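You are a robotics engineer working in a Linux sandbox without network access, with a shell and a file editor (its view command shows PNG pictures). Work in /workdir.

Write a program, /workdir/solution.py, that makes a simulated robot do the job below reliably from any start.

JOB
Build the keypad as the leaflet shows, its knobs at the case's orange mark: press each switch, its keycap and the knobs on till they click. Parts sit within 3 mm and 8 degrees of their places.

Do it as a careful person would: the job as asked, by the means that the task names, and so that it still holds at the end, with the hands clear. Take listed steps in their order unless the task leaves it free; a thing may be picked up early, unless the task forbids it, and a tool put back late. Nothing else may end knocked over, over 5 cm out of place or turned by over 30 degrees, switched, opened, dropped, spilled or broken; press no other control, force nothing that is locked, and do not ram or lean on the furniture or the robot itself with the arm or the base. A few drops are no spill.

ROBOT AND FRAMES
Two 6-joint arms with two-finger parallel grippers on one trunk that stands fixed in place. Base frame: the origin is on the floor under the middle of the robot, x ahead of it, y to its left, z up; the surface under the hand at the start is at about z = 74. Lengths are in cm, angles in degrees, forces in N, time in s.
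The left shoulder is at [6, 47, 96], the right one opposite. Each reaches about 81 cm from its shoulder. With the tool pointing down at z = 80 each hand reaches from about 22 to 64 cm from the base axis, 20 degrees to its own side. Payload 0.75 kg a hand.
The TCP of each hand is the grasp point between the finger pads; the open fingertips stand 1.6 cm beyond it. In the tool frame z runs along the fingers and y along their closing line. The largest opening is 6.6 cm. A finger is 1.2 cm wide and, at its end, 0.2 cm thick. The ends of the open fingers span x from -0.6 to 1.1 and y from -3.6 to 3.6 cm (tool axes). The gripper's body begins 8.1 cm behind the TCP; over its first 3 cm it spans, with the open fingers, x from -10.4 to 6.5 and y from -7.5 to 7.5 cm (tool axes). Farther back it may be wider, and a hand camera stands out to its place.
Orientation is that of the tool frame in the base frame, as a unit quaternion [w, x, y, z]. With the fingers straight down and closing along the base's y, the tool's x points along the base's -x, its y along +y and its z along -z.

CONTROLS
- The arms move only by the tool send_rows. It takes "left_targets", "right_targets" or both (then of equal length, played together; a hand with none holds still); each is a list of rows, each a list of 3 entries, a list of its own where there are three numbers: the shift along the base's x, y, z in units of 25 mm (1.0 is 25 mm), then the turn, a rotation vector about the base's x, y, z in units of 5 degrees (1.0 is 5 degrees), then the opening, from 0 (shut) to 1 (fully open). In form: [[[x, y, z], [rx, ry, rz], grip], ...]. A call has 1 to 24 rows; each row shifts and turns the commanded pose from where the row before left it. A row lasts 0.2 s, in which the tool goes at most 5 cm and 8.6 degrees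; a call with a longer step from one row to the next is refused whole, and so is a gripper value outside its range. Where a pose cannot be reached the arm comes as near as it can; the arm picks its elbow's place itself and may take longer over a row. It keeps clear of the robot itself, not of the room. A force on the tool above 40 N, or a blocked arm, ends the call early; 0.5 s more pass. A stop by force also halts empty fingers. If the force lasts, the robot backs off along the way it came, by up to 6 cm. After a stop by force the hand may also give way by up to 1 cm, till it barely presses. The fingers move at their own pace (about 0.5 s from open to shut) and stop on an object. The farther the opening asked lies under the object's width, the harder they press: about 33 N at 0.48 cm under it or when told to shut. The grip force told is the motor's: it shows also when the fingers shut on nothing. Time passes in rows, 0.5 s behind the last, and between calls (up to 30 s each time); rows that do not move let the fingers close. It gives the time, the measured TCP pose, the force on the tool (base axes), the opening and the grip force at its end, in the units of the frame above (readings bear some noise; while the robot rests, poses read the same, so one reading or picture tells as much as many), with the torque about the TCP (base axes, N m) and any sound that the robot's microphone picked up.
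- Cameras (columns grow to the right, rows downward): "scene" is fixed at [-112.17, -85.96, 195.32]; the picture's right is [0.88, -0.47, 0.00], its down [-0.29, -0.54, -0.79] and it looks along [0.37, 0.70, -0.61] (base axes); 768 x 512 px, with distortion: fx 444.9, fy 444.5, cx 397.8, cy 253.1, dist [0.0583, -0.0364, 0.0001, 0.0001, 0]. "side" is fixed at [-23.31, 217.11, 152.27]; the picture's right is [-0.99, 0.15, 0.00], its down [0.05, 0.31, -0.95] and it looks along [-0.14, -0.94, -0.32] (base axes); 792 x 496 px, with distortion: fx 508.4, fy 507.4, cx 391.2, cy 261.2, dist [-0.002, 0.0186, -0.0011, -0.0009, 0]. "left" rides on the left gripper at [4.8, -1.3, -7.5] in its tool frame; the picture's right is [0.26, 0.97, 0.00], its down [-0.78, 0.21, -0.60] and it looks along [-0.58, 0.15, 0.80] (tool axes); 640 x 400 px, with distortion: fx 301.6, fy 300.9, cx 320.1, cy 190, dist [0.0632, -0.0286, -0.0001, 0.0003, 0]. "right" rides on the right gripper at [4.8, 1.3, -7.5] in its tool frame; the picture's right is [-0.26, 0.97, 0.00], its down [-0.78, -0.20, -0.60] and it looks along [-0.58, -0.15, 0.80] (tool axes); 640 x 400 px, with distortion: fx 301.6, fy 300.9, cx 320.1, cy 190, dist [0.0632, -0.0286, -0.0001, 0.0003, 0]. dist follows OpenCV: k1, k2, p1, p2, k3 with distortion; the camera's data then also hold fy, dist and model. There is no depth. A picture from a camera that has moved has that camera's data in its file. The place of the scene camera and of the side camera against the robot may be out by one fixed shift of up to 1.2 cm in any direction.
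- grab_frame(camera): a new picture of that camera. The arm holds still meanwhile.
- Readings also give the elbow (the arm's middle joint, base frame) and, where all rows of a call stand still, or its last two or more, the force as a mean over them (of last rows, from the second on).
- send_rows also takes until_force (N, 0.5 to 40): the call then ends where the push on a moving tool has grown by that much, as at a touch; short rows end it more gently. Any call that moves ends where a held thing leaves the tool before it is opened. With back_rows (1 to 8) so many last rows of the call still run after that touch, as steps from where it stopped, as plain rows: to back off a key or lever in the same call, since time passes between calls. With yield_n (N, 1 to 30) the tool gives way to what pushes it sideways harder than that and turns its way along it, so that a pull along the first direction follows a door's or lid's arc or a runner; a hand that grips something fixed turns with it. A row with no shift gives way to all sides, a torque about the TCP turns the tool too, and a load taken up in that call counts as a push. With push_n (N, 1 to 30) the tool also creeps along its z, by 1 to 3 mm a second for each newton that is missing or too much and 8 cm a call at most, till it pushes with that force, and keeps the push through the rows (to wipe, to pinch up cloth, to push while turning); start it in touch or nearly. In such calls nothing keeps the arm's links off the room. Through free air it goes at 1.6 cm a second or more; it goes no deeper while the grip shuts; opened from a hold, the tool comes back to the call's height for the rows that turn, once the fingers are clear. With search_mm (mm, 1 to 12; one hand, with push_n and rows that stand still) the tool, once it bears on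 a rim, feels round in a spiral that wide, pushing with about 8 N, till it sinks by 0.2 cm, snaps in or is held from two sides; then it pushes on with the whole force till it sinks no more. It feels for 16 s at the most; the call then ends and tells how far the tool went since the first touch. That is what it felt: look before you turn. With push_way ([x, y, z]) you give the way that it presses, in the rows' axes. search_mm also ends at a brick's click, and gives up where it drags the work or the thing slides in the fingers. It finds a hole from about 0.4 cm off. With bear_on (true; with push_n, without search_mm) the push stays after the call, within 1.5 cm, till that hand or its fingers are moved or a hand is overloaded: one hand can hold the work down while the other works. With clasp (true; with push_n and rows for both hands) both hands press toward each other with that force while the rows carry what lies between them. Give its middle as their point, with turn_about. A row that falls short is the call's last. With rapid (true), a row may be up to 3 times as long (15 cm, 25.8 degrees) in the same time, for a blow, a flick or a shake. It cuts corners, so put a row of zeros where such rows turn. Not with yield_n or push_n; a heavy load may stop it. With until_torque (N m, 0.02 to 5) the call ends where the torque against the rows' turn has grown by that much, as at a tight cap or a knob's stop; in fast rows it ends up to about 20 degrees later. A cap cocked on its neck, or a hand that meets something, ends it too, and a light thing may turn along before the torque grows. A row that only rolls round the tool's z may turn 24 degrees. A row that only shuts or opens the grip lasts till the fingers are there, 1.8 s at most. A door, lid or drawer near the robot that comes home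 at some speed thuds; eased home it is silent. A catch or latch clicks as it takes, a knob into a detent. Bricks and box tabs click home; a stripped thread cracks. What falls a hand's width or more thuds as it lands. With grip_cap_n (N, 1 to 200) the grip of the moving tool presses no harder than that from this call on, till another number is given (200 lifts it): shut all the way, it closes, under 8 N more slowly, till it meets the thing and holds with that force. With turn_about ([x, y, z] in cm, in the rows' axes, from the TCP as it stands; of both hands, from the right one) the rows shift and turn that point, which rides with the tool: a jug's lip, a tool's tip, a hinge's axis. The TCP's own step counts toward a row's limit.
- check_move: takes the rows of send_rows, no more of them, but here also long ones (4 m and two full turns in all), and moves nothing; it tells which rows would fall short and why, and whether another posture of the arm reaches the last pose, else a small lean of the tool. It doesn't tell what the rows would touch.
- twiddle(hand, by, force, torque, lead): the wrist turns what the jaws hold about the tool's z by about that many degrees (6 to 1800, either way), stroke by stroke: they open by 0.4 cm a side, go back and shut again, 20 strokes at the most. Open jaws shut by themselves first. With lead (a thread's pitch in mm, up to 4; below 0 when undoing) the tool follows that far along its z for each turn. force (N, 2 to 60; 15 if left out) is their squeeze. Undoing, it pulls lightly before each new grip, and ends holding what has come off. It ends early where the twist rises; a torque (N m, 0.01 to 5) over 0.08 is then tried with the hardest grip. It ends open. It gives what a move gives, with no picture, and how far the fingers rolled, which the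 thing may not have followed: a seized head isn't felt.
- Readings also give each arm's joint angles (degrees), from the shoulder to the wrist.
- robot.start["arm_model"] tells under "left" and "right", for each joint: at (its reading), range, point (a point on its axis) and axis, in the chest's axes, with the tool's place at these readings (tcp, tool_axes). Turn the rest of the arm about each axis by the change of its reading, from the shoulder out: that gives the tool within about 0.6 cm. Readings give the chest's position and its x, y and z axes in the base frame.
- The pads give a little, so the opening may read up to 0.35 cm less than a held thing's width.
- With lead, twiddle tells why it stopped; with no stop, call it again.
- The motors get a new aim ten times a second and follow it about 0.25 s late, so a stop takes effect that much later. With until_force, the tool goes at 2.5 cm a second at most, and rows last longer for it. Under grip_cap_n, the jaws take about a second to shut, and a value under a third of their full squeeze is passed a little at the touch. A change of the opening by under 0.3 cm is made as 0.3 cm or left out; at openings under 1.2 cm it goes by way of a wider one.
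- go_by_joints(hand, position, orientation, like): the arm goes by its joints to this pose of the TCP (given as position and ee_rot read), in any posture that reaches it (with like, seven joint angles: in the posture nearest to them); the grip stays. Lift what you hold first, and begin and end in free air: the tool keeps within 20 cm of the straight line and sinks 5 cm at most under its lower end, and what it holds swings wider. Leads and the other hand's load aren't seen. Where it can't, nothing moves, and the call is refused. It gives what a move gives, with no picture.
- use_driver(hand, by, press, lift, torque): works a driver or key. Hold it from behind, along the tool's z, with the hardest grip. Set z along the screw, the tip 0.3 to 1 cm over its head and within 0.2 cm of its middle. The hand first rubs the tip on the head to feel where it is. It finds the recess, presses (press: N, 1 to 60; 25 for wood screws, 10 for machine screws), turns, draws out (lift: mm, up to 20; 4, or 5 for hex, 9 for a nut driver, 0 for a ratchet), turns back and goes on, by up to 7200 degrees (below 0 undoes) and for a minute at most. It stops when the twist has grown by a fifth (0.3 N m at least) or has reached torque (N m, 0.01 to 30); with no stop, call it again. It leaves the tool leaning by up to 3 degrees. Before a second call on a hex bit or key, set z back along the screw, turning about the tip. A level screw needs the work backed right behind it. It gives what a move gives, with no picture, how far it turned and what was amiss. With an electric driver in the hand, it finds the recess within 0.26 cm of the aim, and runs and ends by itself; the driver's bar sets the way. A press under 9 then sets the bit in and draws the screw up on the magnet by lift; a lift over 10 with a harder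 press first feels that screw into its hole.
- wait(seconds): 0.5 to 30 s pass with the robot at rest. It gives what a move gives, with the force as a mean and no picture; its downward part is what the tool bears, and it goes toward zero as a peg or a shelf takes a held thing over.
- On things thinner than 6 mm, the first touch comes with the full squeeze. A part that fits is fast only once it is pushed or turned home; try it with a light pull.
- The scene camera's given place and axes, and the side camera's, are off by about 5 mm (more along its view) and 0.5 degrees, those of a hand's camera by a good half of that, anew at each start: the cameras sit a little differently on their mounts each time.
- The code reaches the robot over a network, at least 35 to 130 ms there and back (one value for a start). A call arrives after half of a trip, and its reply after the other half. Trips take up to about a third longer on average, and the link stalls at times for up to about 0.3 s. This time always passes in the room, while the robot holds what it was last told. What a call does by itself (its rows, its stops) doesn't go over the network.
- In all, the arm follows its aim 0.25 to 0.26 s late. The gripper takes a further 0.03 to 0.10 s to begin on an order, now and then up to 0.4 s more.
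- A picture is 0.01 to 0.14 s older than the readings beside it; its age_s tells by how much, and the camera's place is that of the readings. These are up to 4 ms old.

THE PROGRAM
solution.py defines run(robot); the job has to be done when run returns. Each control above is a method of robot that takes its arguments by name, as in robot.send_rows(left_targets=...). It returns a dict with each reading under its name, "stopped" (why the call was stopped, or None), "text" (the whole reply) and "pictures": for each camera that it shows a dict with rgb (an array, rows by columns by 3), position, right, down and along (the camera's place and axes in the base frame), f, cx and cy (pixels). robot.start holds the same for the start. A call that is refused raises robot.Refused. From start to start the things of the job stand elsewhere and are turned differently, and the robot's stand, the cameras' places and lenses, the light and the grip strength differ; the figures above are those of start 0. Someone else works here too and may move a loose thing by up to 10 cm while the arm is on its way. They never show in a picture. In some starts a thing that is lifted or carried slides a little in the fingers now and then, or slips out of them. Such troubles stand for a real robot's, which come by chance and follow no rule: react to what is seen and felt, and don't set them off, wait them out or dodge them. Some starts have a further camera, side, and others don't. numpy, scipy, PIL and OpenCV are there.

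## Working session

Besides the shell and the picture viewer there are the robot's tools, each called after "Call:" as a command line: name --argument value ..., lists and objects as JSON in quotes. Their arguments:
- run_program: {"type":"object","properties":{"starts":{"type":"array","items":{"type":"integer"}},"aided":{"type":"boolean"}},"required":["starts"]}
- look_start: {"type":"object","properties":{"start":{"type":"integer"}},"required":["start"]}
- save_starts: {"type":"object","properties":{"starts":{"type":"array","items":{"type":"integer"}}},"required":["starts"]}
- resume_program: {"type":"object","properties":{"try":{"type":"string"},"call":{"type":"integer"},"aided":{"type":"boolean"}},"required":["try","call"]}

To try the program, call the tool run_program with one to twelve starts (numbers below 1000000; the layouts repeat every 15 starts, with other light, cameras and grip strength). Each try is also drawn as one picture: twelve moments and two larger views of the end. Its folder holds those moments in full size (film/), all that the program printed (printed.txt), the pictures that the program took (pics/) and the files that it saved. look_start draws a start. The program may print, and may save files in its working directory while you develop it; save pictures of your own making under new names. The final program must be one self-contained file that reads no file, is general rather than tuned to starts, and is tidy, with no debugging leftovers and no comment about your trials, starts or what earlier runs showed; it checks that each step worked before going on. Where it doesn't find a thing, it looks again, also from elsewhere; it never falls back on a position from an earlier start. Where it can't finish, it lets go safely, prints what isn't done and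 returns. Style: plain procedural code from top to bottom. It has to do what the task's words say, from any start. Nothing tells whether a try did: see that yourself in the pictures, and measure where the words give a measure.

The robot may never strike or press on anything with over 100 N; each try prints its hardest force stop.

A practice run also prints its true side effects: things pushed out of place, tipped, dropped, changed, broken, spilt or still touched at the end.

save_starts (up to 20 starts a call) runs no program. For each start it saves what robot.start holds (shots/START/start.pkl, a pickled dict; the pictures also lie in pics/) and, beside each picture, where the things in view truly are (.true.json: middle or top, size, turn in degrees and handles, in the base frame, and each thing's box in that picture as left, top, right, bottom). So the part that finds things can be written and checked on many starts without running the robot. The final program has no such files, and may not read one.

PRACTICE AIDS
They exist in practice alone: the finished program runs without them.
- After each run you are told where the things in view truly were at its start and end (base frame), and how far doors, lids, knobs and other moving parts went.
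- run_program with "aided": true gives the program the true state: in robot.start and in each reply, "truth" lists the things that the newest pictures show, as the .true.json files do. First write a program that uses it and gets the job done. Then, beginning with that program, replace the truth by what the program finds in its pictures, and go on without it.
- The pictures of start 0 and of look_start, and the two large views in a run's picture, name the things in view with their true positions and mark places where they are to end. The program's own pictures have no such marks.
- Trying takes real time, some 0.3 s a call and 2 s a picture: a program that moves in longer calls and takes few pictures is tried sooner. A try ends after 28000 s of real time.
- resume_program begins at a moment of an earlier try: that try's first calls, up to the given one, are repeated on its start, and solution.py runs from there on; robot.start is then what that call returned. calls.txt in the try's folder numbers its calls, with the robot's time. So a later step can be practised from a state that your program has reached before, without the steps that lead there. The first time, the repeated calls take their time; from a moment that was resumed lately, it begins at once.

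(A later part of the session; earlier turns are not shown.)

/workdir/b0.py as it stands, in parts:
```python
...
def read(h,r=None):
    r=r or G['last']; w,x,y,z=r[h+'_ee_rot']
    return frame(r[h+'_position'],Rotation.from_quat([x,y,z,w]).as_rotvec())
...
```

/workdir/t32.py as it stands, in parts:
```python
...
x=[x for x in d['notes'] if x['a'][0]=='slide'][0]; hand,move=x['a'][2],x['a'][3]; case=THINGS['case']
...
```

```bash
cd /workdir && sed -n 1101,1695p solution.py
```

```text
GRIP_PLACES = {"case": (0, 4, -4, 8, -8), "board": (0, 4, -4), "plate": (0, 4, -4)}
ASKEW = {"switch": (0, 8, -8), "cap": (0, 8, -8, 18, -18, 30, -30), "knob": range(0, 90, 15)}
SEAT_HEIGHTS = {"case": 0.0, "board": PAD_TOP, "plate": BOARD_TOP, "switch": BOARD_TOP,
                "cap": BOARD_TOP + 1.2, "knob": BOARD_TOP + 0.7}


def list_things():
    """The things of the job, in the leaflet's order."""
    entries = [(kind, kind, None, 0.0) for kind in ("case", "board", "plate")]
    entries += [(f"{colour} {kind}", kind, colour, x) for kind in ("switch", "cap") for colour, x in KEY_X.items()]
    entries += [(f"{which} knob", "knob", "yellow", x) for which, x in zip(("inner", "outer"), SHAFT_X)]
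    THINGS.clear()
    for name, kind, colour, x in entries:
        THINGS[name] = {"name": name, "kind": kind, "colour": colour, "seat": frame([x, 0, SEAT_HEIGHTS[kind]]),
                        "pose": None, "origin": None, "sought": False, "built": False, "done": False}


def seat_of(thing):
    return THINGS["case"]["pose"] @ thing["seat"]


def strain(hand, poses):
    """What it costs to come down to these poses: nothing if the hand is upright and far from the arm's limits,
    and endlessly much beyond them. A pose like one that has just failed costs more."""
    margin = np.min([leeway(hand, stop) for stop in (above(hover(poses)), raised(poses, 6), raised(poses, -1))], 0)
    lean = degrees(np.arctan2(-poses[..., 2, 0], -poses[..., 2, 2]))
    # With the camera underneath, a leaning hand sees its load from the side and judges it less well.
    costs = 6 * np.exp(-np.maximum(margin, 0) / 2.5) + np.maximum(lean / 17, -lean / 24) ** 2
    for x in (-10.9, 6) if THINGS["plate"]["built"] else ():
        body = (poses @ [x, 0, -9.7, 1])[..., :3]
        costs += 10 * np.maximum(KEYPAD_TOP + 0.5 - body[..., 2], 0) * (gap_from(THINGS["case"], body) < 4)
    for setback in HANDS[hand]["setbacks"]:
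        away = poses - setback
        costs += 2 * (norm(away[..., :2, 3], axis=-1) < 7) * (norm(away[..., :3, :3], axis=(-2, -1)) < 0.6)
    return np.where((margin > 0) & (lean > LEANS[0] - 1) & (lean < LEANS[-1] + 1), costs, np.inf)


def crowding(thing, poses):
    """What it costs that other things stand where the fingers go, for a thing that is taken at each of these poses."""
    sides = np.array([[x, y * (WIDTHS[thing["kind"]] / 2 + 0.8), 0.7] for x in (-0.7, 0.7) for y in (-1, 1)])
    points = np.array([apply(pose, sides) for pose in poses])
    others = [other for other in loose_things() if other is not thing]
    others += [dict(part, pose=seat_of(part)) for part in THINGS.values() if part["built"] and part["kind"] in SMALL]
    others += ROBOT["fixtures"] if foot_of(thing, thing["pose"]) < TABLE + 0.4 else []
    return sum((30 * np.maximum(0.8 - gap_from(other, points).min(1), 0) for other in others), np.zeros(len(poses)))


def pick_options(hand, thing, anyhow=False):
    """The grips that the hand can take, each with the best of the poses that the thing may be taken to have, and with
    its cost. A small part that lies level may be taken by any side, and askew: the fingers turn it square."""
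    kind = thing["kind"]
    tilt = round(tilt_of(thing["pose"])) if kind in SMALL else 0
    rolls = (0, 8, -8) if kind == "switch" and not tilt else (0,)
    ways = list(itertools.product(GRIP_PLACES.get(kind, (0,)), rolls, (0, 180), LEANS))
    grips = np.array([frame([x, 0, 0], radians([roll, -tilt, 0])) @ pointing_down([0, 0, 0], yaw, lean)
                      for x, roll, yaw, lean in ways])
    grips[:, 2, 3] = MIDDLES[kind] if is_tipped(thing) else GRIP_HEIGHTS[kind] + 0.5 * abs(grips[:, 2, 0])
    sides = range(0, 360, 10) if anyhow else range(0, 360, 90) if kind in SMALL and tilt % 180 == 0 else (0,)
    turns = list(itertools.product(sides, (0, 10, -10) if tilt % 180 else ASKEW.get(kind, (0,))))
    middle = apply(thing["pose"], [0, 0, MIDDLES.get(kind, 0)])
    poses = np.array([level(middle, side + askew) @ frame(-middle) @ thing["pose"] for side, askew in turns])
    costs = crowding(thing, poses) + [abs(askew) / (300 if kind == "knob" else 3) for _, askew in turns]
    costs = costs[:, None] + [3 * abs(x) + abs(roll) / 2 for x, roll, _, _ in ways]
    costs += strain(hand, poses[:, None] @ grips)
    possible = np.isfinite(costs).any(0)
    possible[0] = True    # there is always an option, if only at an endless cost
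    return grips[possible], poses[costs.argmin(0)][possible], costs.min(0)[possible]


def lies_awkwardly(thing):
    """Whether a small part can hardly be gripped square where it lies, so that it is better taken anyhow."""
    square, anyhow = (min(pick_options(hand, thing, way)[2].min() for hand in SIDE) for way in (False, True))
    return square > anyhow + 14


def carry_costs(hand, options, targets):
    """For each target pose and each grip: the cost of bringing the thing there."""
    grips, _, costs = options
    batches = np.array_split(targets, 1 + len(targets) // 100)
    return costs + np.concatenate([strain(hand, batch[:, None] @ grips) for batch in batches])


def plan_carry(thing, targets, extra=0.0, anyhow=False):
    """The cheapest way to bring a thing to one of these poses: cost, hand, grip, the thing's pose and the target."""
    plans = []
    for hand in SIDE:
        grips, poses, _ = options = pick_options(hand, thing, anyhow)
        costs = carry_costs(hand, options, targets) + np.reshape(extra, (-1, 1))
        target, grip = np.unravel_index(costs.argmin(), costs.shape)
        plans.append((costs.min(), hand, grips[grip], poses[grip], targets[target]))
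    return min(plans, key=lambda plan: plan[0])


def slide_poses(start, moves, share):
    """Where a thing is after a share of each of these moves: x and y in cm, and a turn in degrees."""
    poses = np.tile(start, (len(moves), 1, 1))
    poses[:, :3, :3] = Rotation.from_euler("z", share * moves[:, 2:], degrees=True).as_matrix() @ start[:3, :3]
    poses[:, :2, 3] += share * moves[:, :2]
    return poses


def best_slide(ways, costs):
    """Of these ways for the case, the cheapest that a hand can follow throughout: cost, hand, grip and its number."""
    best = (np.inf, None, None, 0)
    for hand in SIDE:
        for grip, _, effort in zip(*pick_options(hand, THINGS["case"])):
            rivals = np.flatnonzero(costs + effort < best[0])
            totals = costs[rivals] + effort + strain(hand, ways[rivals, -1] @ grip)
            rivals, totals = rivals[totals < best[0]], totals[totals < best[0]]
            totals[(leeway(hand, ways[rivals, 1:] @ grip) < 1).any(1)] = np.inf
            if np.isfinite(totals).any():
                best = (totals.min(), hand, grip, rivals[totals.argmin()])
    return best


def plan_case():
    """Chooses where to slide the case so that the hands can build well. Gives what that gains, the hand, the grip,
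    the move (x, y and turn), the points that the case sweeps, and the caps and knobs that lie in its way."""
    case = THINGS["case"]
    start = level(case["pose"][:3, 3], yaw_of(case["pose"]))
    moves = np.array([[0, 0, 0]] + [[x - start[0, 3], y - start[1, 3], turn] for x in np.arange(27, 49, 1.5)
                                    for y in range(-8, 16, 2) for turn in range(-96, 97, 12)])
    rim = np.array([[x, y, 0, 1] for x in range(-10, 11, 2) for y in (-3.1, 0, 3.1)])
    stages = np.stack([slide_poses(start, moves, share) for share in np.linspace(0, 1, 13)], 1)
    swept = np.einsum("nsij,kj->nski", stages, rim)[..., :3]
    to_edge = swept[..., 0].min(2) - BENCH[0, 0]
    costs = np.where(to_edge.min(1) > -1, 4 * np.maximum(1 - to_edge[:, -1], 0) ** 2, np.inf)
    parts, in_way = [thing for thing in loose_things() if thing is not case], []
    for part in parts:
        gaps = gap_from(part, swept).min(2) - 1.2 * (part["kind"] == "switch")
        nearness = np.where(gaps.min(1) < min(1.2, gaps[0, 0] - 0.2), np.inf, 4 * np.maximum(3.5 - gaps[:, -1], 0) ** 2)
        in_way.append((nearness > 12) & (part["kind"] in ("cap", "knob")))
        costs += np.where(in_way[-1], 12, nearness)
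    free = np.isfinite(costs)
    for part in parts:
        own = [carry_costs(hand, pick_options(hand, part), stages[free, -1] @ part["seat"]).min(1) for hand in SIDE]
        costs[free] += np.minimum(np.min(own, 0), 16 if part["kind"] in ("cap", "knob") else 60)
    cost, hand, grip, move = best_slide(stages, costs)
    return (min(costs[0], 999) - cost, hand, grip, moves[move], swept[move].reshape(-1, 3),
            [part for part, blocks in zip(parts, in_way) if blocks[move]])


def free_places(thing, swept=()):
    """Places on the table where a small part can be put, clear of the other things, their stands and these points."""
    taken = ROBOT["stands"] + list(swept)
    places = np.array([[x, y, TABLE] for x in range(27, 52, 3) for y in range(-30, 31, 3)])
    places = [place for place in places[room_at(places, thing) > 4]
              if all(norm((points - place)[:, :2], axis=1).min() > 5.5 for points in taken)]
    if not places:
        raise Trouble(f"there is no free place for the {thing['name']}")
    return places


def lying(thing, place, yaw, tilt):
    """The pose of a small part that touches the table at this place."""
    pose = tilted(thing, place, yaw, tilt)
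    return raised(pose, TABLE - foot_of(thing, pose))


def plan_aside(thing, seat, swept=()):
    """The cheapest way to bring a small part to a free place, and from there to its seat."""
    places = free_places(thing, swept)
    onward = [plan_carry(dict(thing, pose=lying(thing, place, 0, 0)), seat[None])[0] for place in places]
    targets = np.array([lying(thing, place, yaw, 0) for place in places for yaw in range(0, 360, 30)])
    return plan_carry(thing, targets, np.repeat(onward, 12) + 0.02 * norm((targets - thing["pose"])[:, :2, 3], axis=1))


def plan_righting(thing):
    """The best way to lay a tipped part down nearer to upright. From 30 degrees it drops onto its foot by itself;
    where one move can't turn it that far, it is laid so that the next one can."""
    targets, extra = [], []
    for place, yaw in itertools.product(free_places(thing), range(0, 360, 30)):
        middle = place + [0, 0, 0.8]
        takes = np.array([pointing_down(middle, yaw + 180, 42), pointing_down(middle, yaw, -30)])
        onward = min(min(strain(hand, takes).min() for hand in SIDE), 35)
        for tilt in (10, 20, 30, 80, 95, 110, 140, 170):
            targets.append(lying(thing, place, yaw, tilt))
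            unfinished = (tilt / 12) ** 2 if tilt < 45 else onward + (50 if tilt < 125 else 100)
            extra.append(unfinished + 0.02 * norm(place - thing["pose"][:3, 3]))
    return plan_carry(thing, np.array(targets), extra, lies_awkwardly(thing))


def plan_press(top):
    """The hand that presses best on this place, its pose in the place's frame, and the point of it that touches."""
    plans = []
    for hand, yaw, lean in itertools.product(SIDE, range(0, 360, 30), range(-24, 25, 6)):
        corner = np.array([0.4 * np.sign(lean), 0, 0])
        spot = pointing_down([0, 0, 0], yaw, lean) @ frame(-corner)
        way = inv(HANDS[hand]["aim"]) @ top @ spot
        cost = strain(hand, raised(top @ spot, -2)) + (lean / 8) ** 2
        plans.append((cost + 0.02 * norm(way[:3, 3]) + 0.5 * norm(turn_of(way)), hand, spot, corner))
    return min(plans, key=lambda plan: plan[0])[1:]


# ---------------------------------------------------------------- picking and placing

# How far above its seat a part first meets what it goes into.
ENTRIES = {"board": 0.7, "plate": 0.55, "switch": 0.55, "cap": 0.4, "knob": 1.0}


def lose(thing):
    """Gives up a thing's place. The case keeps its last one till the hands are free to look round."""
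    ROBOT["unsure"] = True
    if thing["kind"] != "case":
        thing["pose"] = None
    raise Trouble(f"the {thing['name']} isn't where it was")


def confirm(thing, *views):
    if not fit_thing(best_views(views, thing, thing["pose"]), thing):
        lose(thing)


def fit_held(view, thing):
    """Measures how a thing sits in the fingers. It can turn only about the place where they pinch it."""
    state, hand_at = HANDS[view["hand"]], true_pose(view["hand"], view["joints"])
    if not holds(view["hand"], thing):
        raise Trouble(f"the {thing['name']} has left the fingers")
    pinch = frame(state["grip"][:3, 3])
    contours = contours_of(thing, inv(pinch), eye=state["grip"] @ state["camera"])
    expected = hand_at @ inv(state["grip"]) @ pinch
    if thing["kind"] == "plate":    # in the hand's shadow its rim is no lighter than the table
        contours = contours[1:]
    roll = {"switch": 6, "plate": 0.5}.get(thing["kind"], 1)
    if thing["kind"] in SMALL:
        spans, doubt = [0.4, 0.1, 0.1, 2 * roll, 0, 0], [0.15, 0.04, 0.06, roll, 1.5, 1]
    else:
        spans, doubt = [0.5, 0, 0.3, 0, 8, 0], [0.5, 0.05, 0.15, roll, 3, 0.5]
    pose, _ = search([view], contours, expected, spans)
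    pose, support = refine([view], contours, pose, expected, doubt)
    if len(support) > 15 and support.mean() > 0.6:
        state["grip"] = pinch @ inv(pose) @ hand_at
    state["load"] = [apply(inv(state["grip"]), solid) for solid in SOLIDS[thing["kind"]]]
    return without_load(view)


def without_load(view):
    state = HANDS[view["hand"]]
    blank_out(view, inv(state["camera"]), state["load"])
    return view


def holds(hand, thing):
    """Whether the fingers stand as far apart as the thing is wide. A tipped part may be held by any two sides."""
    tolerance = 1.0 if tilt_of(thing["origin"]) > 45 else 0.35
    return abs(reading(hand, "gripper_width") - WIDTHS[thing["kind"]] + 0.1) < tolerance


def close_on(hand, thing, grip, opening):
    """Comes down round a thing and shuts the fingers, gently at first, or they would jolt its neighbours over.
    The hand settles meanwhile. Tips that end too low on a switch could wedge in the plate, so they take it anew."""
    is_switch = thing["kind"] == "switch"
    for allowance in (0, 0.12, 0.24, 0.36):
        HANDS[hand]["opening"] = opening
        descend(hand, raised(thing["origin"] @ grip, allowance), np.zeros(3), 0.11 if is_switch else 0.16)
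        set_fingers(hand, 0, grip_cap_n=4)
        tips = apply(inv(thing["origin"]) @ hand_pose(hand), [[-0.5, 0, 0], [0.5, 0, 0]])
        if not is_switch or is_tipped(thing) or tips[:, 2].min() > 0.35:
            return set_fingers(hand, 0, grip_cap_n=200)
        set_fingers(hand, opening, grip_cap_n=200)
        rise(hand)
    raise Trouble(f"the fingers get no good hold of the {thing['name']}")


def pick(hand, thing, grip, taken_as):
    state = HANDS[hand]
    turned = inv(thing["pose"]) @ taken_as
    state["opening"] = WIDEST
    confirm(thing, look_from(hand, hover(taken_as @ grip)))
    across = apply(inv(turned), np.concatenate(SOLIDS[thing["kind"]]))[:, 1]
    thing["origin"] = thing["pose"] @ turned
    if foot_of(thing, thing["pose"]) > TABLE + 0.4:
        ROBOT["stands"].append(spine_of(thing, thing["pose"]))
    close_on(hand, thing, grip, min(2 * abs(across).max() + 1.0, WIDEST))
    if not holds(hand, thing):
        let_go(hand)
        raise Trouble(f"the fingers missed the {thing['name']}")
    state.update(held=thing, grip=frame((inv(thing["origin"]) @ hand_pose(hand) - grip)[:3, 3] * [1, 0, 1]) @ grip)
    return fit_held(look(hand), thing)


def let_go(hand, room=1.4):
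    """The fingers open wide only once the arm has taken its weight off them, or they would drag the case along."""
    HANDS[hand].update(held=None, load=[])
    joints, width = read_joints(hand), reading(hand, "gripper_width")
    for force, gap in ((-3, 0.9), (-9, room)):
        push(hand, joints, force, 3)
        set_fingers(hand, width + gap)
    rise(hand)
    set_fingers(hand, WIDEST)


def slide_case(hand, grip, move):
    case = THINGS["case"]
    pick(hand, case, grip, case["pose"])
    poses = [slide_poses(case["pose"], move[None], share)[0] @ HANDS[hand]["grip"]
             for share in np.r_[0, eased(int(6 + max(1.5 * norm(move[:2]), abs(move[2]) / 3)))]]
    joints = joints_for(hand, np.array(poses)) + radians(SLIDING_LEAD)
    play(hand, joint_path(hand, joints[0], 3) + [forward(hand, angles) for angles in joints])
    push(hand, read_joints(hand), -3)
    reached = hand_pose(hand) @ inv(HANDS[hand]["grip"])
    case["pose"] = level([*reached[:2, 3], TABLE], yaw_of(reached))
    let_go(hand)
    confirm(case, look(hand))


def lower(hand, target, entry, tolerance):
    """Lowers what the hand holds toward a target pose, lined up by this height above it, till it rests.
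    Gives where that is, in the target's frame."""
    grip = HANDS[hand]["grip"]
    point, goal = inv(grip)[:3, 3], target[:3, 3]
    ROBOT["sounds"].clear()
    descend(hand, raised(target @ grip, entry + 0.2), point, tolerance)
    for _ in range(6):
        miss = goal - apply(hand_pose(hand), point)
        if ROBOT["sounds"] or miss[2] > 0.15 or reading(hand, "ft_force")[2] > 8:
            break
        steer(hand, np.r_[np.clip(miss[:2], -0.15, 0.15), np.clip(miss[2], -0.7, -0.3)])
    return apply(inv(target) @ hand_pose(hand), point)


def snapped():
    return ROBOT["sounds"][-1:] in (["snap"], ["click"])


def goes_in(hand, thing, target):
    """Tries to set a part in. A cap or a knob would topple from its stem, so it is pressed on while it is held."""
    entry = ENTRIES[thing["kind"]]
    x, y, height = lower(hand, target, entry, 0.11)
    if thing["kind"] == "switch" and height > 0.25 and max(abs(x), abs(y)) > 0.155:
        return False    # let go there, it would cock on the hole's rim
    if thing["kind"] not in ("cap", "knob"):
        return height < entry - 0.12
    for _ in range(6 if height < 0.7 * entry else 0):
        if not snapped() and reading(hand, "ft_force")[2] < 19:
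            steer(hand, np.array([0, 0, -0.25]))
    return snapped()


def put_down(hand, thing, target):
    fit_held(look_from(hand, hover(target @ HANDS[hand]["grip"])), thing)
    lower(hand, target, 0.4, 0.12 if thing["kind"] == "switch" and foot_of(thing, target) > TABLE + 0.4 else 0.5)
    thing["pose"] = None if thing["kind"] in SMALL else target
    let_go(hand)
    if thing["kind"] in SMALL:
        examine(apply(target, [0, 0, 0.7]), [thing])
    else:
        confirm(thing, look_from(hand, hover(target @ HANDS[hand]["grip"])))


def move_aside(thing, plan):
    cost, hand, grip, taken_as, target = plan
    if np.isinf(cost):
        raise Trouble(f"the {thing['name']} is out of reach")
    pick(hand, thing, grip, taken_as)
    put_down(hand, thing, target)


def check_flat(views, thing):
    """Makes sure that the board or the plate lies down in the case, with neither end riding on a wall."""
    case, shafts = THINGS["case"], [shaft + [0, 0, PAD_TOP] for shaft in SHAFTS]
    inside = [apply(thing["seat"], SOLIDS[thing["kind"]][0])] + shafts
    bare = union("dark", SOLIDS["case"], inside) + [("orange", MARK, WALLS + inside)]
    own = contours_of(thing, thing["seat"], WALLS + shafts)
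    poses, shares = [], []
    for contours, spans in ((bare, [0.3, 0.2, 0.2, 0, 0, 0]), (own, [0.5, 0.2, 0.4, 0, 2.5, 0])):
        pose, _ = search(views, contours, case["pose"], spans, 4)
        for _ in range(2):
            pose, support = refine(views, contours, pose, case["pose"], [0.5, 0.5, 0.5, 1, 3, 1])
        poses.append(pose @ thing["seat"])
        shares.append(support.sum() / (len(support) + 5))
    seat, thing["pose"] = poses
    gaps = spine_of(thing, thing["pose"]) - spine_of(thing, seat)
    if min(shares) < 0.55 or gaps[:, 2].max() > 0.22 or norm(gaps[:, :2], axis=1).max() > 0.3:
        raise Trouble(f"the {thing['name']} doesn't lie flat in the case")


def sits(view, thing):
    """Whether a view shows a small part in its place on the keypad."""
    kind, seat = thing["kind"], seat_of(thing)
    around = [apply(inv(thing["seat"]), solid) for other in THINGS.values() for solid in built_solids(other)[:2]
              if other["kind"] in SMALL and other["seat"][0, 3] != thing["seat"][0, 3]]
    contours = contours_of(thing, around=around)
    turn = 0.1 if kind == "knob" else 8
    pose, _ = search([view], contours, seat, [0.3, 0.3, 0, 0, 0, turn])
    pose, support = refine([view], contours, pose, seat, [0.3, 0.3, 0.05, 0.3, 0.3, turn])
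    corners = SOLIDS[kind][0]
    farthest = norm(apply(pose, corners) - apply(seat, corners), axis=1).max()
    return len(support) > 15 and support.mean() > 0.72 and farthest < 0.3


def check_seat(view, thing):
    """Makes sure that a small part sits in its place; the case may have given way a little under it."""
    confirm(THINGS["case"], view)
    if not sits(view, thing):
        check_closely(thing)


def check_closely(thing):
    """Makes sure from three sides that a small part stands upright in its place."""
    thing.update(built=False, pose=None)
    examine(apply(seat_of(thing), [0, 0, 0.7]), [thing])
    thing["built"] = (thing["pose"] is not None and tilt_of(thing["pose"]) < 5
                      and norm((thing["pose"] - seat_of(thing))[:3, 3]) < 0.4)
    if not thing["built"]:
        raise Trouble(f"the {thing['name']} doesn't sit in its place")


def look_past_load(hand, thing, view):
    """The board and the plate hide the case below them, so the hand moves aside to see that it is still there."""
    case = THINGS["case"]
    rim = apply(case["pose"], [[x, y, 1] for x in range(-10, 11, 2) for y in (-3, 3)])
    poses = [above(seat_of(thing) @ level([x, y, 0], yaw) @ HANDS[hand]["grip"])
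             for x in range(-12, 13, 4) for y in range(-12, 13, 4) for yaw in (-30, 0, 30)]
    poses = [pose for pose in poses if leeway(hand, pose) > 0]
    poses.sort(key=lambda pose: -sight_of(dict(view, joints=joints_for(hand, pose)), rim))
    for pose in poses[:9:4]:
        rise(hand)
        travel(hand, pose)
        if fit_thing([without_load(look(hand))], dict(case), 0.6):
            return
    lose(case)


def within_reach(hand, target, heights):
    """A target for what the hand holds, tilted a little if the arm can't otherwise reach these heights over it."""
    tilts = np.array(list(itertools.product(range(-9, 10, 3), range(-9, 10, 3), [0])))
    targets = np.array([target @ frame(turn=radians(tilt)) for tilt in tilts])
    margin = np.min([leeway(hand, raised(targets @ HANDS[hand]["grip"], height)) for height in heights], 0)
    return targets[(norm(tilts, axis=1) - 5 * np.minimum(margin, 0)).argmin()]


def over_seat(hand, thing):
    return hover(within_reach(hand, seat_of(thing), (5, 10)) @ HANDS[hand]["grip"])


def lay_in(hand, thing, grip):
    """Lays the board or the plate into the case."""
    confirm(THINGS["case"], *end_views(hand, hover(seat_of(thing) @ grip)))
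    look_past_load(hand, thing, pick(hand, thing, grip, thing["pose"]))
    for _ in range(2):
        fit_held(look_from(hand, over_seat(hand, thing)), thing)
        if goes_in(hand, thing, within_reach(hand, seat_of(thing), (0, 5))):
            break
    thing["pose"] = seat_of(thing)
    let_go(hand, 2.5)
    check_flat(end_views(hand, over_seat(hand, thing)), thing)
    thing.update(built=True, done=True)


def fit_in(hand, thing):
    """Sets the small part that the hand holds on its place."""
    for nudge in (0, 0, 0.12, -0.12):
        confirm(THINGS["case"], fit_held(look_from(hand, over_seat(hand, thing)), thing))
        if goes_in(hand, thing, within_reach(hand, seat_of(thing) @ frame([nudge, 0, 0]), (0, 5))):
            break
    else:
        raise Trouble(f"the {thing['name']} doesn't go in")
    thing["built"] = True
    let_go(hand, 2.5)
    check_seat(look_from(hand, over_seat(hand, thing)), thing)
    thing["done"] = snapped()


def press(thing):
    """Presses a part home with the shut fingertips."""
    case = THINGS["case"]
    top = thing["seat"] @ frame([0, 0, 0.1 + max(solid[:, 2].max() for solid in SOLIDS[thing["kind"]])])
    hand, spot, corner = plan_press(case["pose"] @ top)
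    HANDS[hand]["opening"] = WIDEST
    confirm(case, look_from(hand, hover(case["pose"] @ top @ spot)))
    HANDS[hand]["opening"] = 0
    descend(hand, raised(case["pose"] @ top @ spot, 0.3), corner, 0.17)
    steer(hand, np.array([0, 0, -0.65]))
    joints = read_joints(hand)
    for force in range(3, 25, 2):
        push(hand, joints, force, 3)
        if snapped() or norm(reading(hand, "ft_force")) > 31:
            break
    push(hand, joints, 0)
    rise(hand)
    set_fingers(hand, WIDEST)
    check_seat(look_from(hand, hover(case["pose"] @ top @ spot)), thing)
    thing["done"] = snapped()
    if not thing["done"]:
        HANDS[hand]["setbacks"].append(hand_pose(hand))
        check_closely(thing)


def place_case():
    """The case is too heavy to lift, so it is slid to where both hands reach it well."""
    case = THINGS["case"]
    gain, hand, grip, move, swept, in_way = plan_case()
    if gain < 8:
        case["done"] = True
    elif in_way:
        seat = slide_poses(case["pose"], move[None], 1)[0] @ in_way[0]["seat"]
        move_aside(in_way[0], plan_aside(in_way[0], seat, [swept]))
    else:
        slide_case(hand, grip, move)


def recover(hand):
    """Brings a hand back into free air. What it still holds goes back, or on a free place if it is small."""
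    thing = HANDS[hand]["held"]
    if thing and not holds(hand, thing):
        thing["pose"] = None
    if not thing or thing["pose"] is None or thing["kind"] == "case":
        let_go(hand)
    rise(hand)
    take_command(hand)
    if HANDS[hand]["held"]:
        places = free_places(thing) if thing["kind"] in SMALL else []
        targets = np.array([thing["origin"]]
                           + [lying(thing, place, yaw, 0) for place in places for yaw in range(0, 360, 30)])
        put_down(hand, thing, targets[strain(hand, targets @ HANDS[hand]["grip"]).argmin()])


def unload(hand):
    """Lowers a hand till what it holds rests on whatever lies below, and lets go."""
    HANDS[hand]["held"]["pose"] = None
    for _ in range(30):
        if reading(hand, "ft_force")[2] < 8 and hand_pose(hand)[2, 3] > TABLE + 0.8:
            steer(hand, np.array([0, 0, -0.7]))
    let_go(hand)


def advance(thing):
    """Takes the next step toward building a part in."""
    case = THINGS["case"]
    if all(other["pose"] is None for other in THINGS.values()):
        return survey()
    if ROBOT["unsure"] or case["pose"] is None or thing["pose"] is None:
        return look_round()
    if thing["built"]:
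        return press(thing)
    if not case["done"]:
        return place_case()
    if thing["kind"] in SMALL and (is_tipped(thing) or lies_awkwardly(thing)):
        return move_aside(thing, plan_righting(thing))
    seat = seat_of(thing)
    cost, hand, grip, taken_as, _ = plan_carry(thing, seat[None])
    if cost > 4 and thing["kind"] in SMALL:
        detour = plan_aside(thing, seat)
        if detour[0] < cost + (2 if thing["origin"] is None and thing["kind"] != "switch" else -12):
            return move_aside(thing, detour)
    if np.isinf(cost):
        case["done"] = False
        raise Trouble(f"the {thing['name']} is out of reach")
    if thing["kind"] not in SMALL:
        return lay_in(hand, thing, grip)
    pick(hand, thing, grip, taken_as)
    fit_in(hand, thing)


def succeeds(step, subject):
    """Takes a step, and tells whether it went without trouble. Whatever went wrong, the hands must still get clear."""
    try:
        step(subject)
    except Exception as trouble:
        print(f"A step failed: {trouble}")
        return False
    return True


def build_in(thing):
    """Works on a part till it is built in, or till that has taken too many steps. The hands end empty."""
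    for state in HANDS.values():
        state["setbacks"].clear()
    for _ in range(18):
        if not succeeds(advance, thing):
            hand = ROBOT["hand"]
            HANDS[hand]["setbacks"].append(hand_pose(hand))
            if not any(succeeds(recover, hand) for _ in range(3)) and HANDS[hand]["held"]:
                succeeds(unload, hand)
        if thing["done"]:
            return True
    return False


def run(robot):
    ROBOT.update(robot=robot, reply=robot.start, sounds=[], stands=[], fixtures=[], hand="right", rounds=0, unsure=True)
    list_things()
    for hand in SIDE:
        wake(hand)
    for hand in SIDE:
        succeeds(take_command, hand)
    parts = [thing for thing in THINGS.values() if thing["kind"] != "case"]
    for part in parts:
        if not build_in(part):
            break
    for hand in SIDE:
        succeeds(park, hand)
    left = [part["name"] for part in parts if not part["done"]]
    print("Not built in: " + ", ".join(left) if left else "The keypad is built.")
```

```bash
cd /workdir && cp solution.py final4.py && python - <<'E'
import ast,re,collections
src=open('solution.py').read()
t=ast.parse(src)
names=[]
for n in t.body:
    if isinstance(n,(ast.FunctionDef,ast.ClassDef)): names.append(n.name)
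    elif isinstance(n,ast.Assign):
        for tg in n.targets:
            names+= [x.id for x in ast.walk(tg) if isinstance(x,ast.Name)]
    elif isinstance(n,(ast.Import,ast.ImportFrom)):
        names+=[a.asname or a.name for a in n.names]
loads=collections.Counter(x.id for x in ast.walk(t) if isinstance(x,ast.Name) and isinstance(x.ctx,ast.Load))
print("unused globals:",[n for n in names if not loads[n]])
for f in [n for n in ast.walk(t) if isinstance(n,ast.FunctionDef)]:
    st={x.id for x in ast.walk(f) if isinstance(x,ast.Name) and isinstance(x.ctx,ast.Store)}|{a.arg for a in f.args.args}
    ld={x.id for x in ast.walk(f) if isinstance(x,ast.Name) and isinstance(x.ctx,ast.Load)}
    u=st-ld-{'_'}
    if u: print(f.name,u)
E
```

```text
unused globals: ['run']
```

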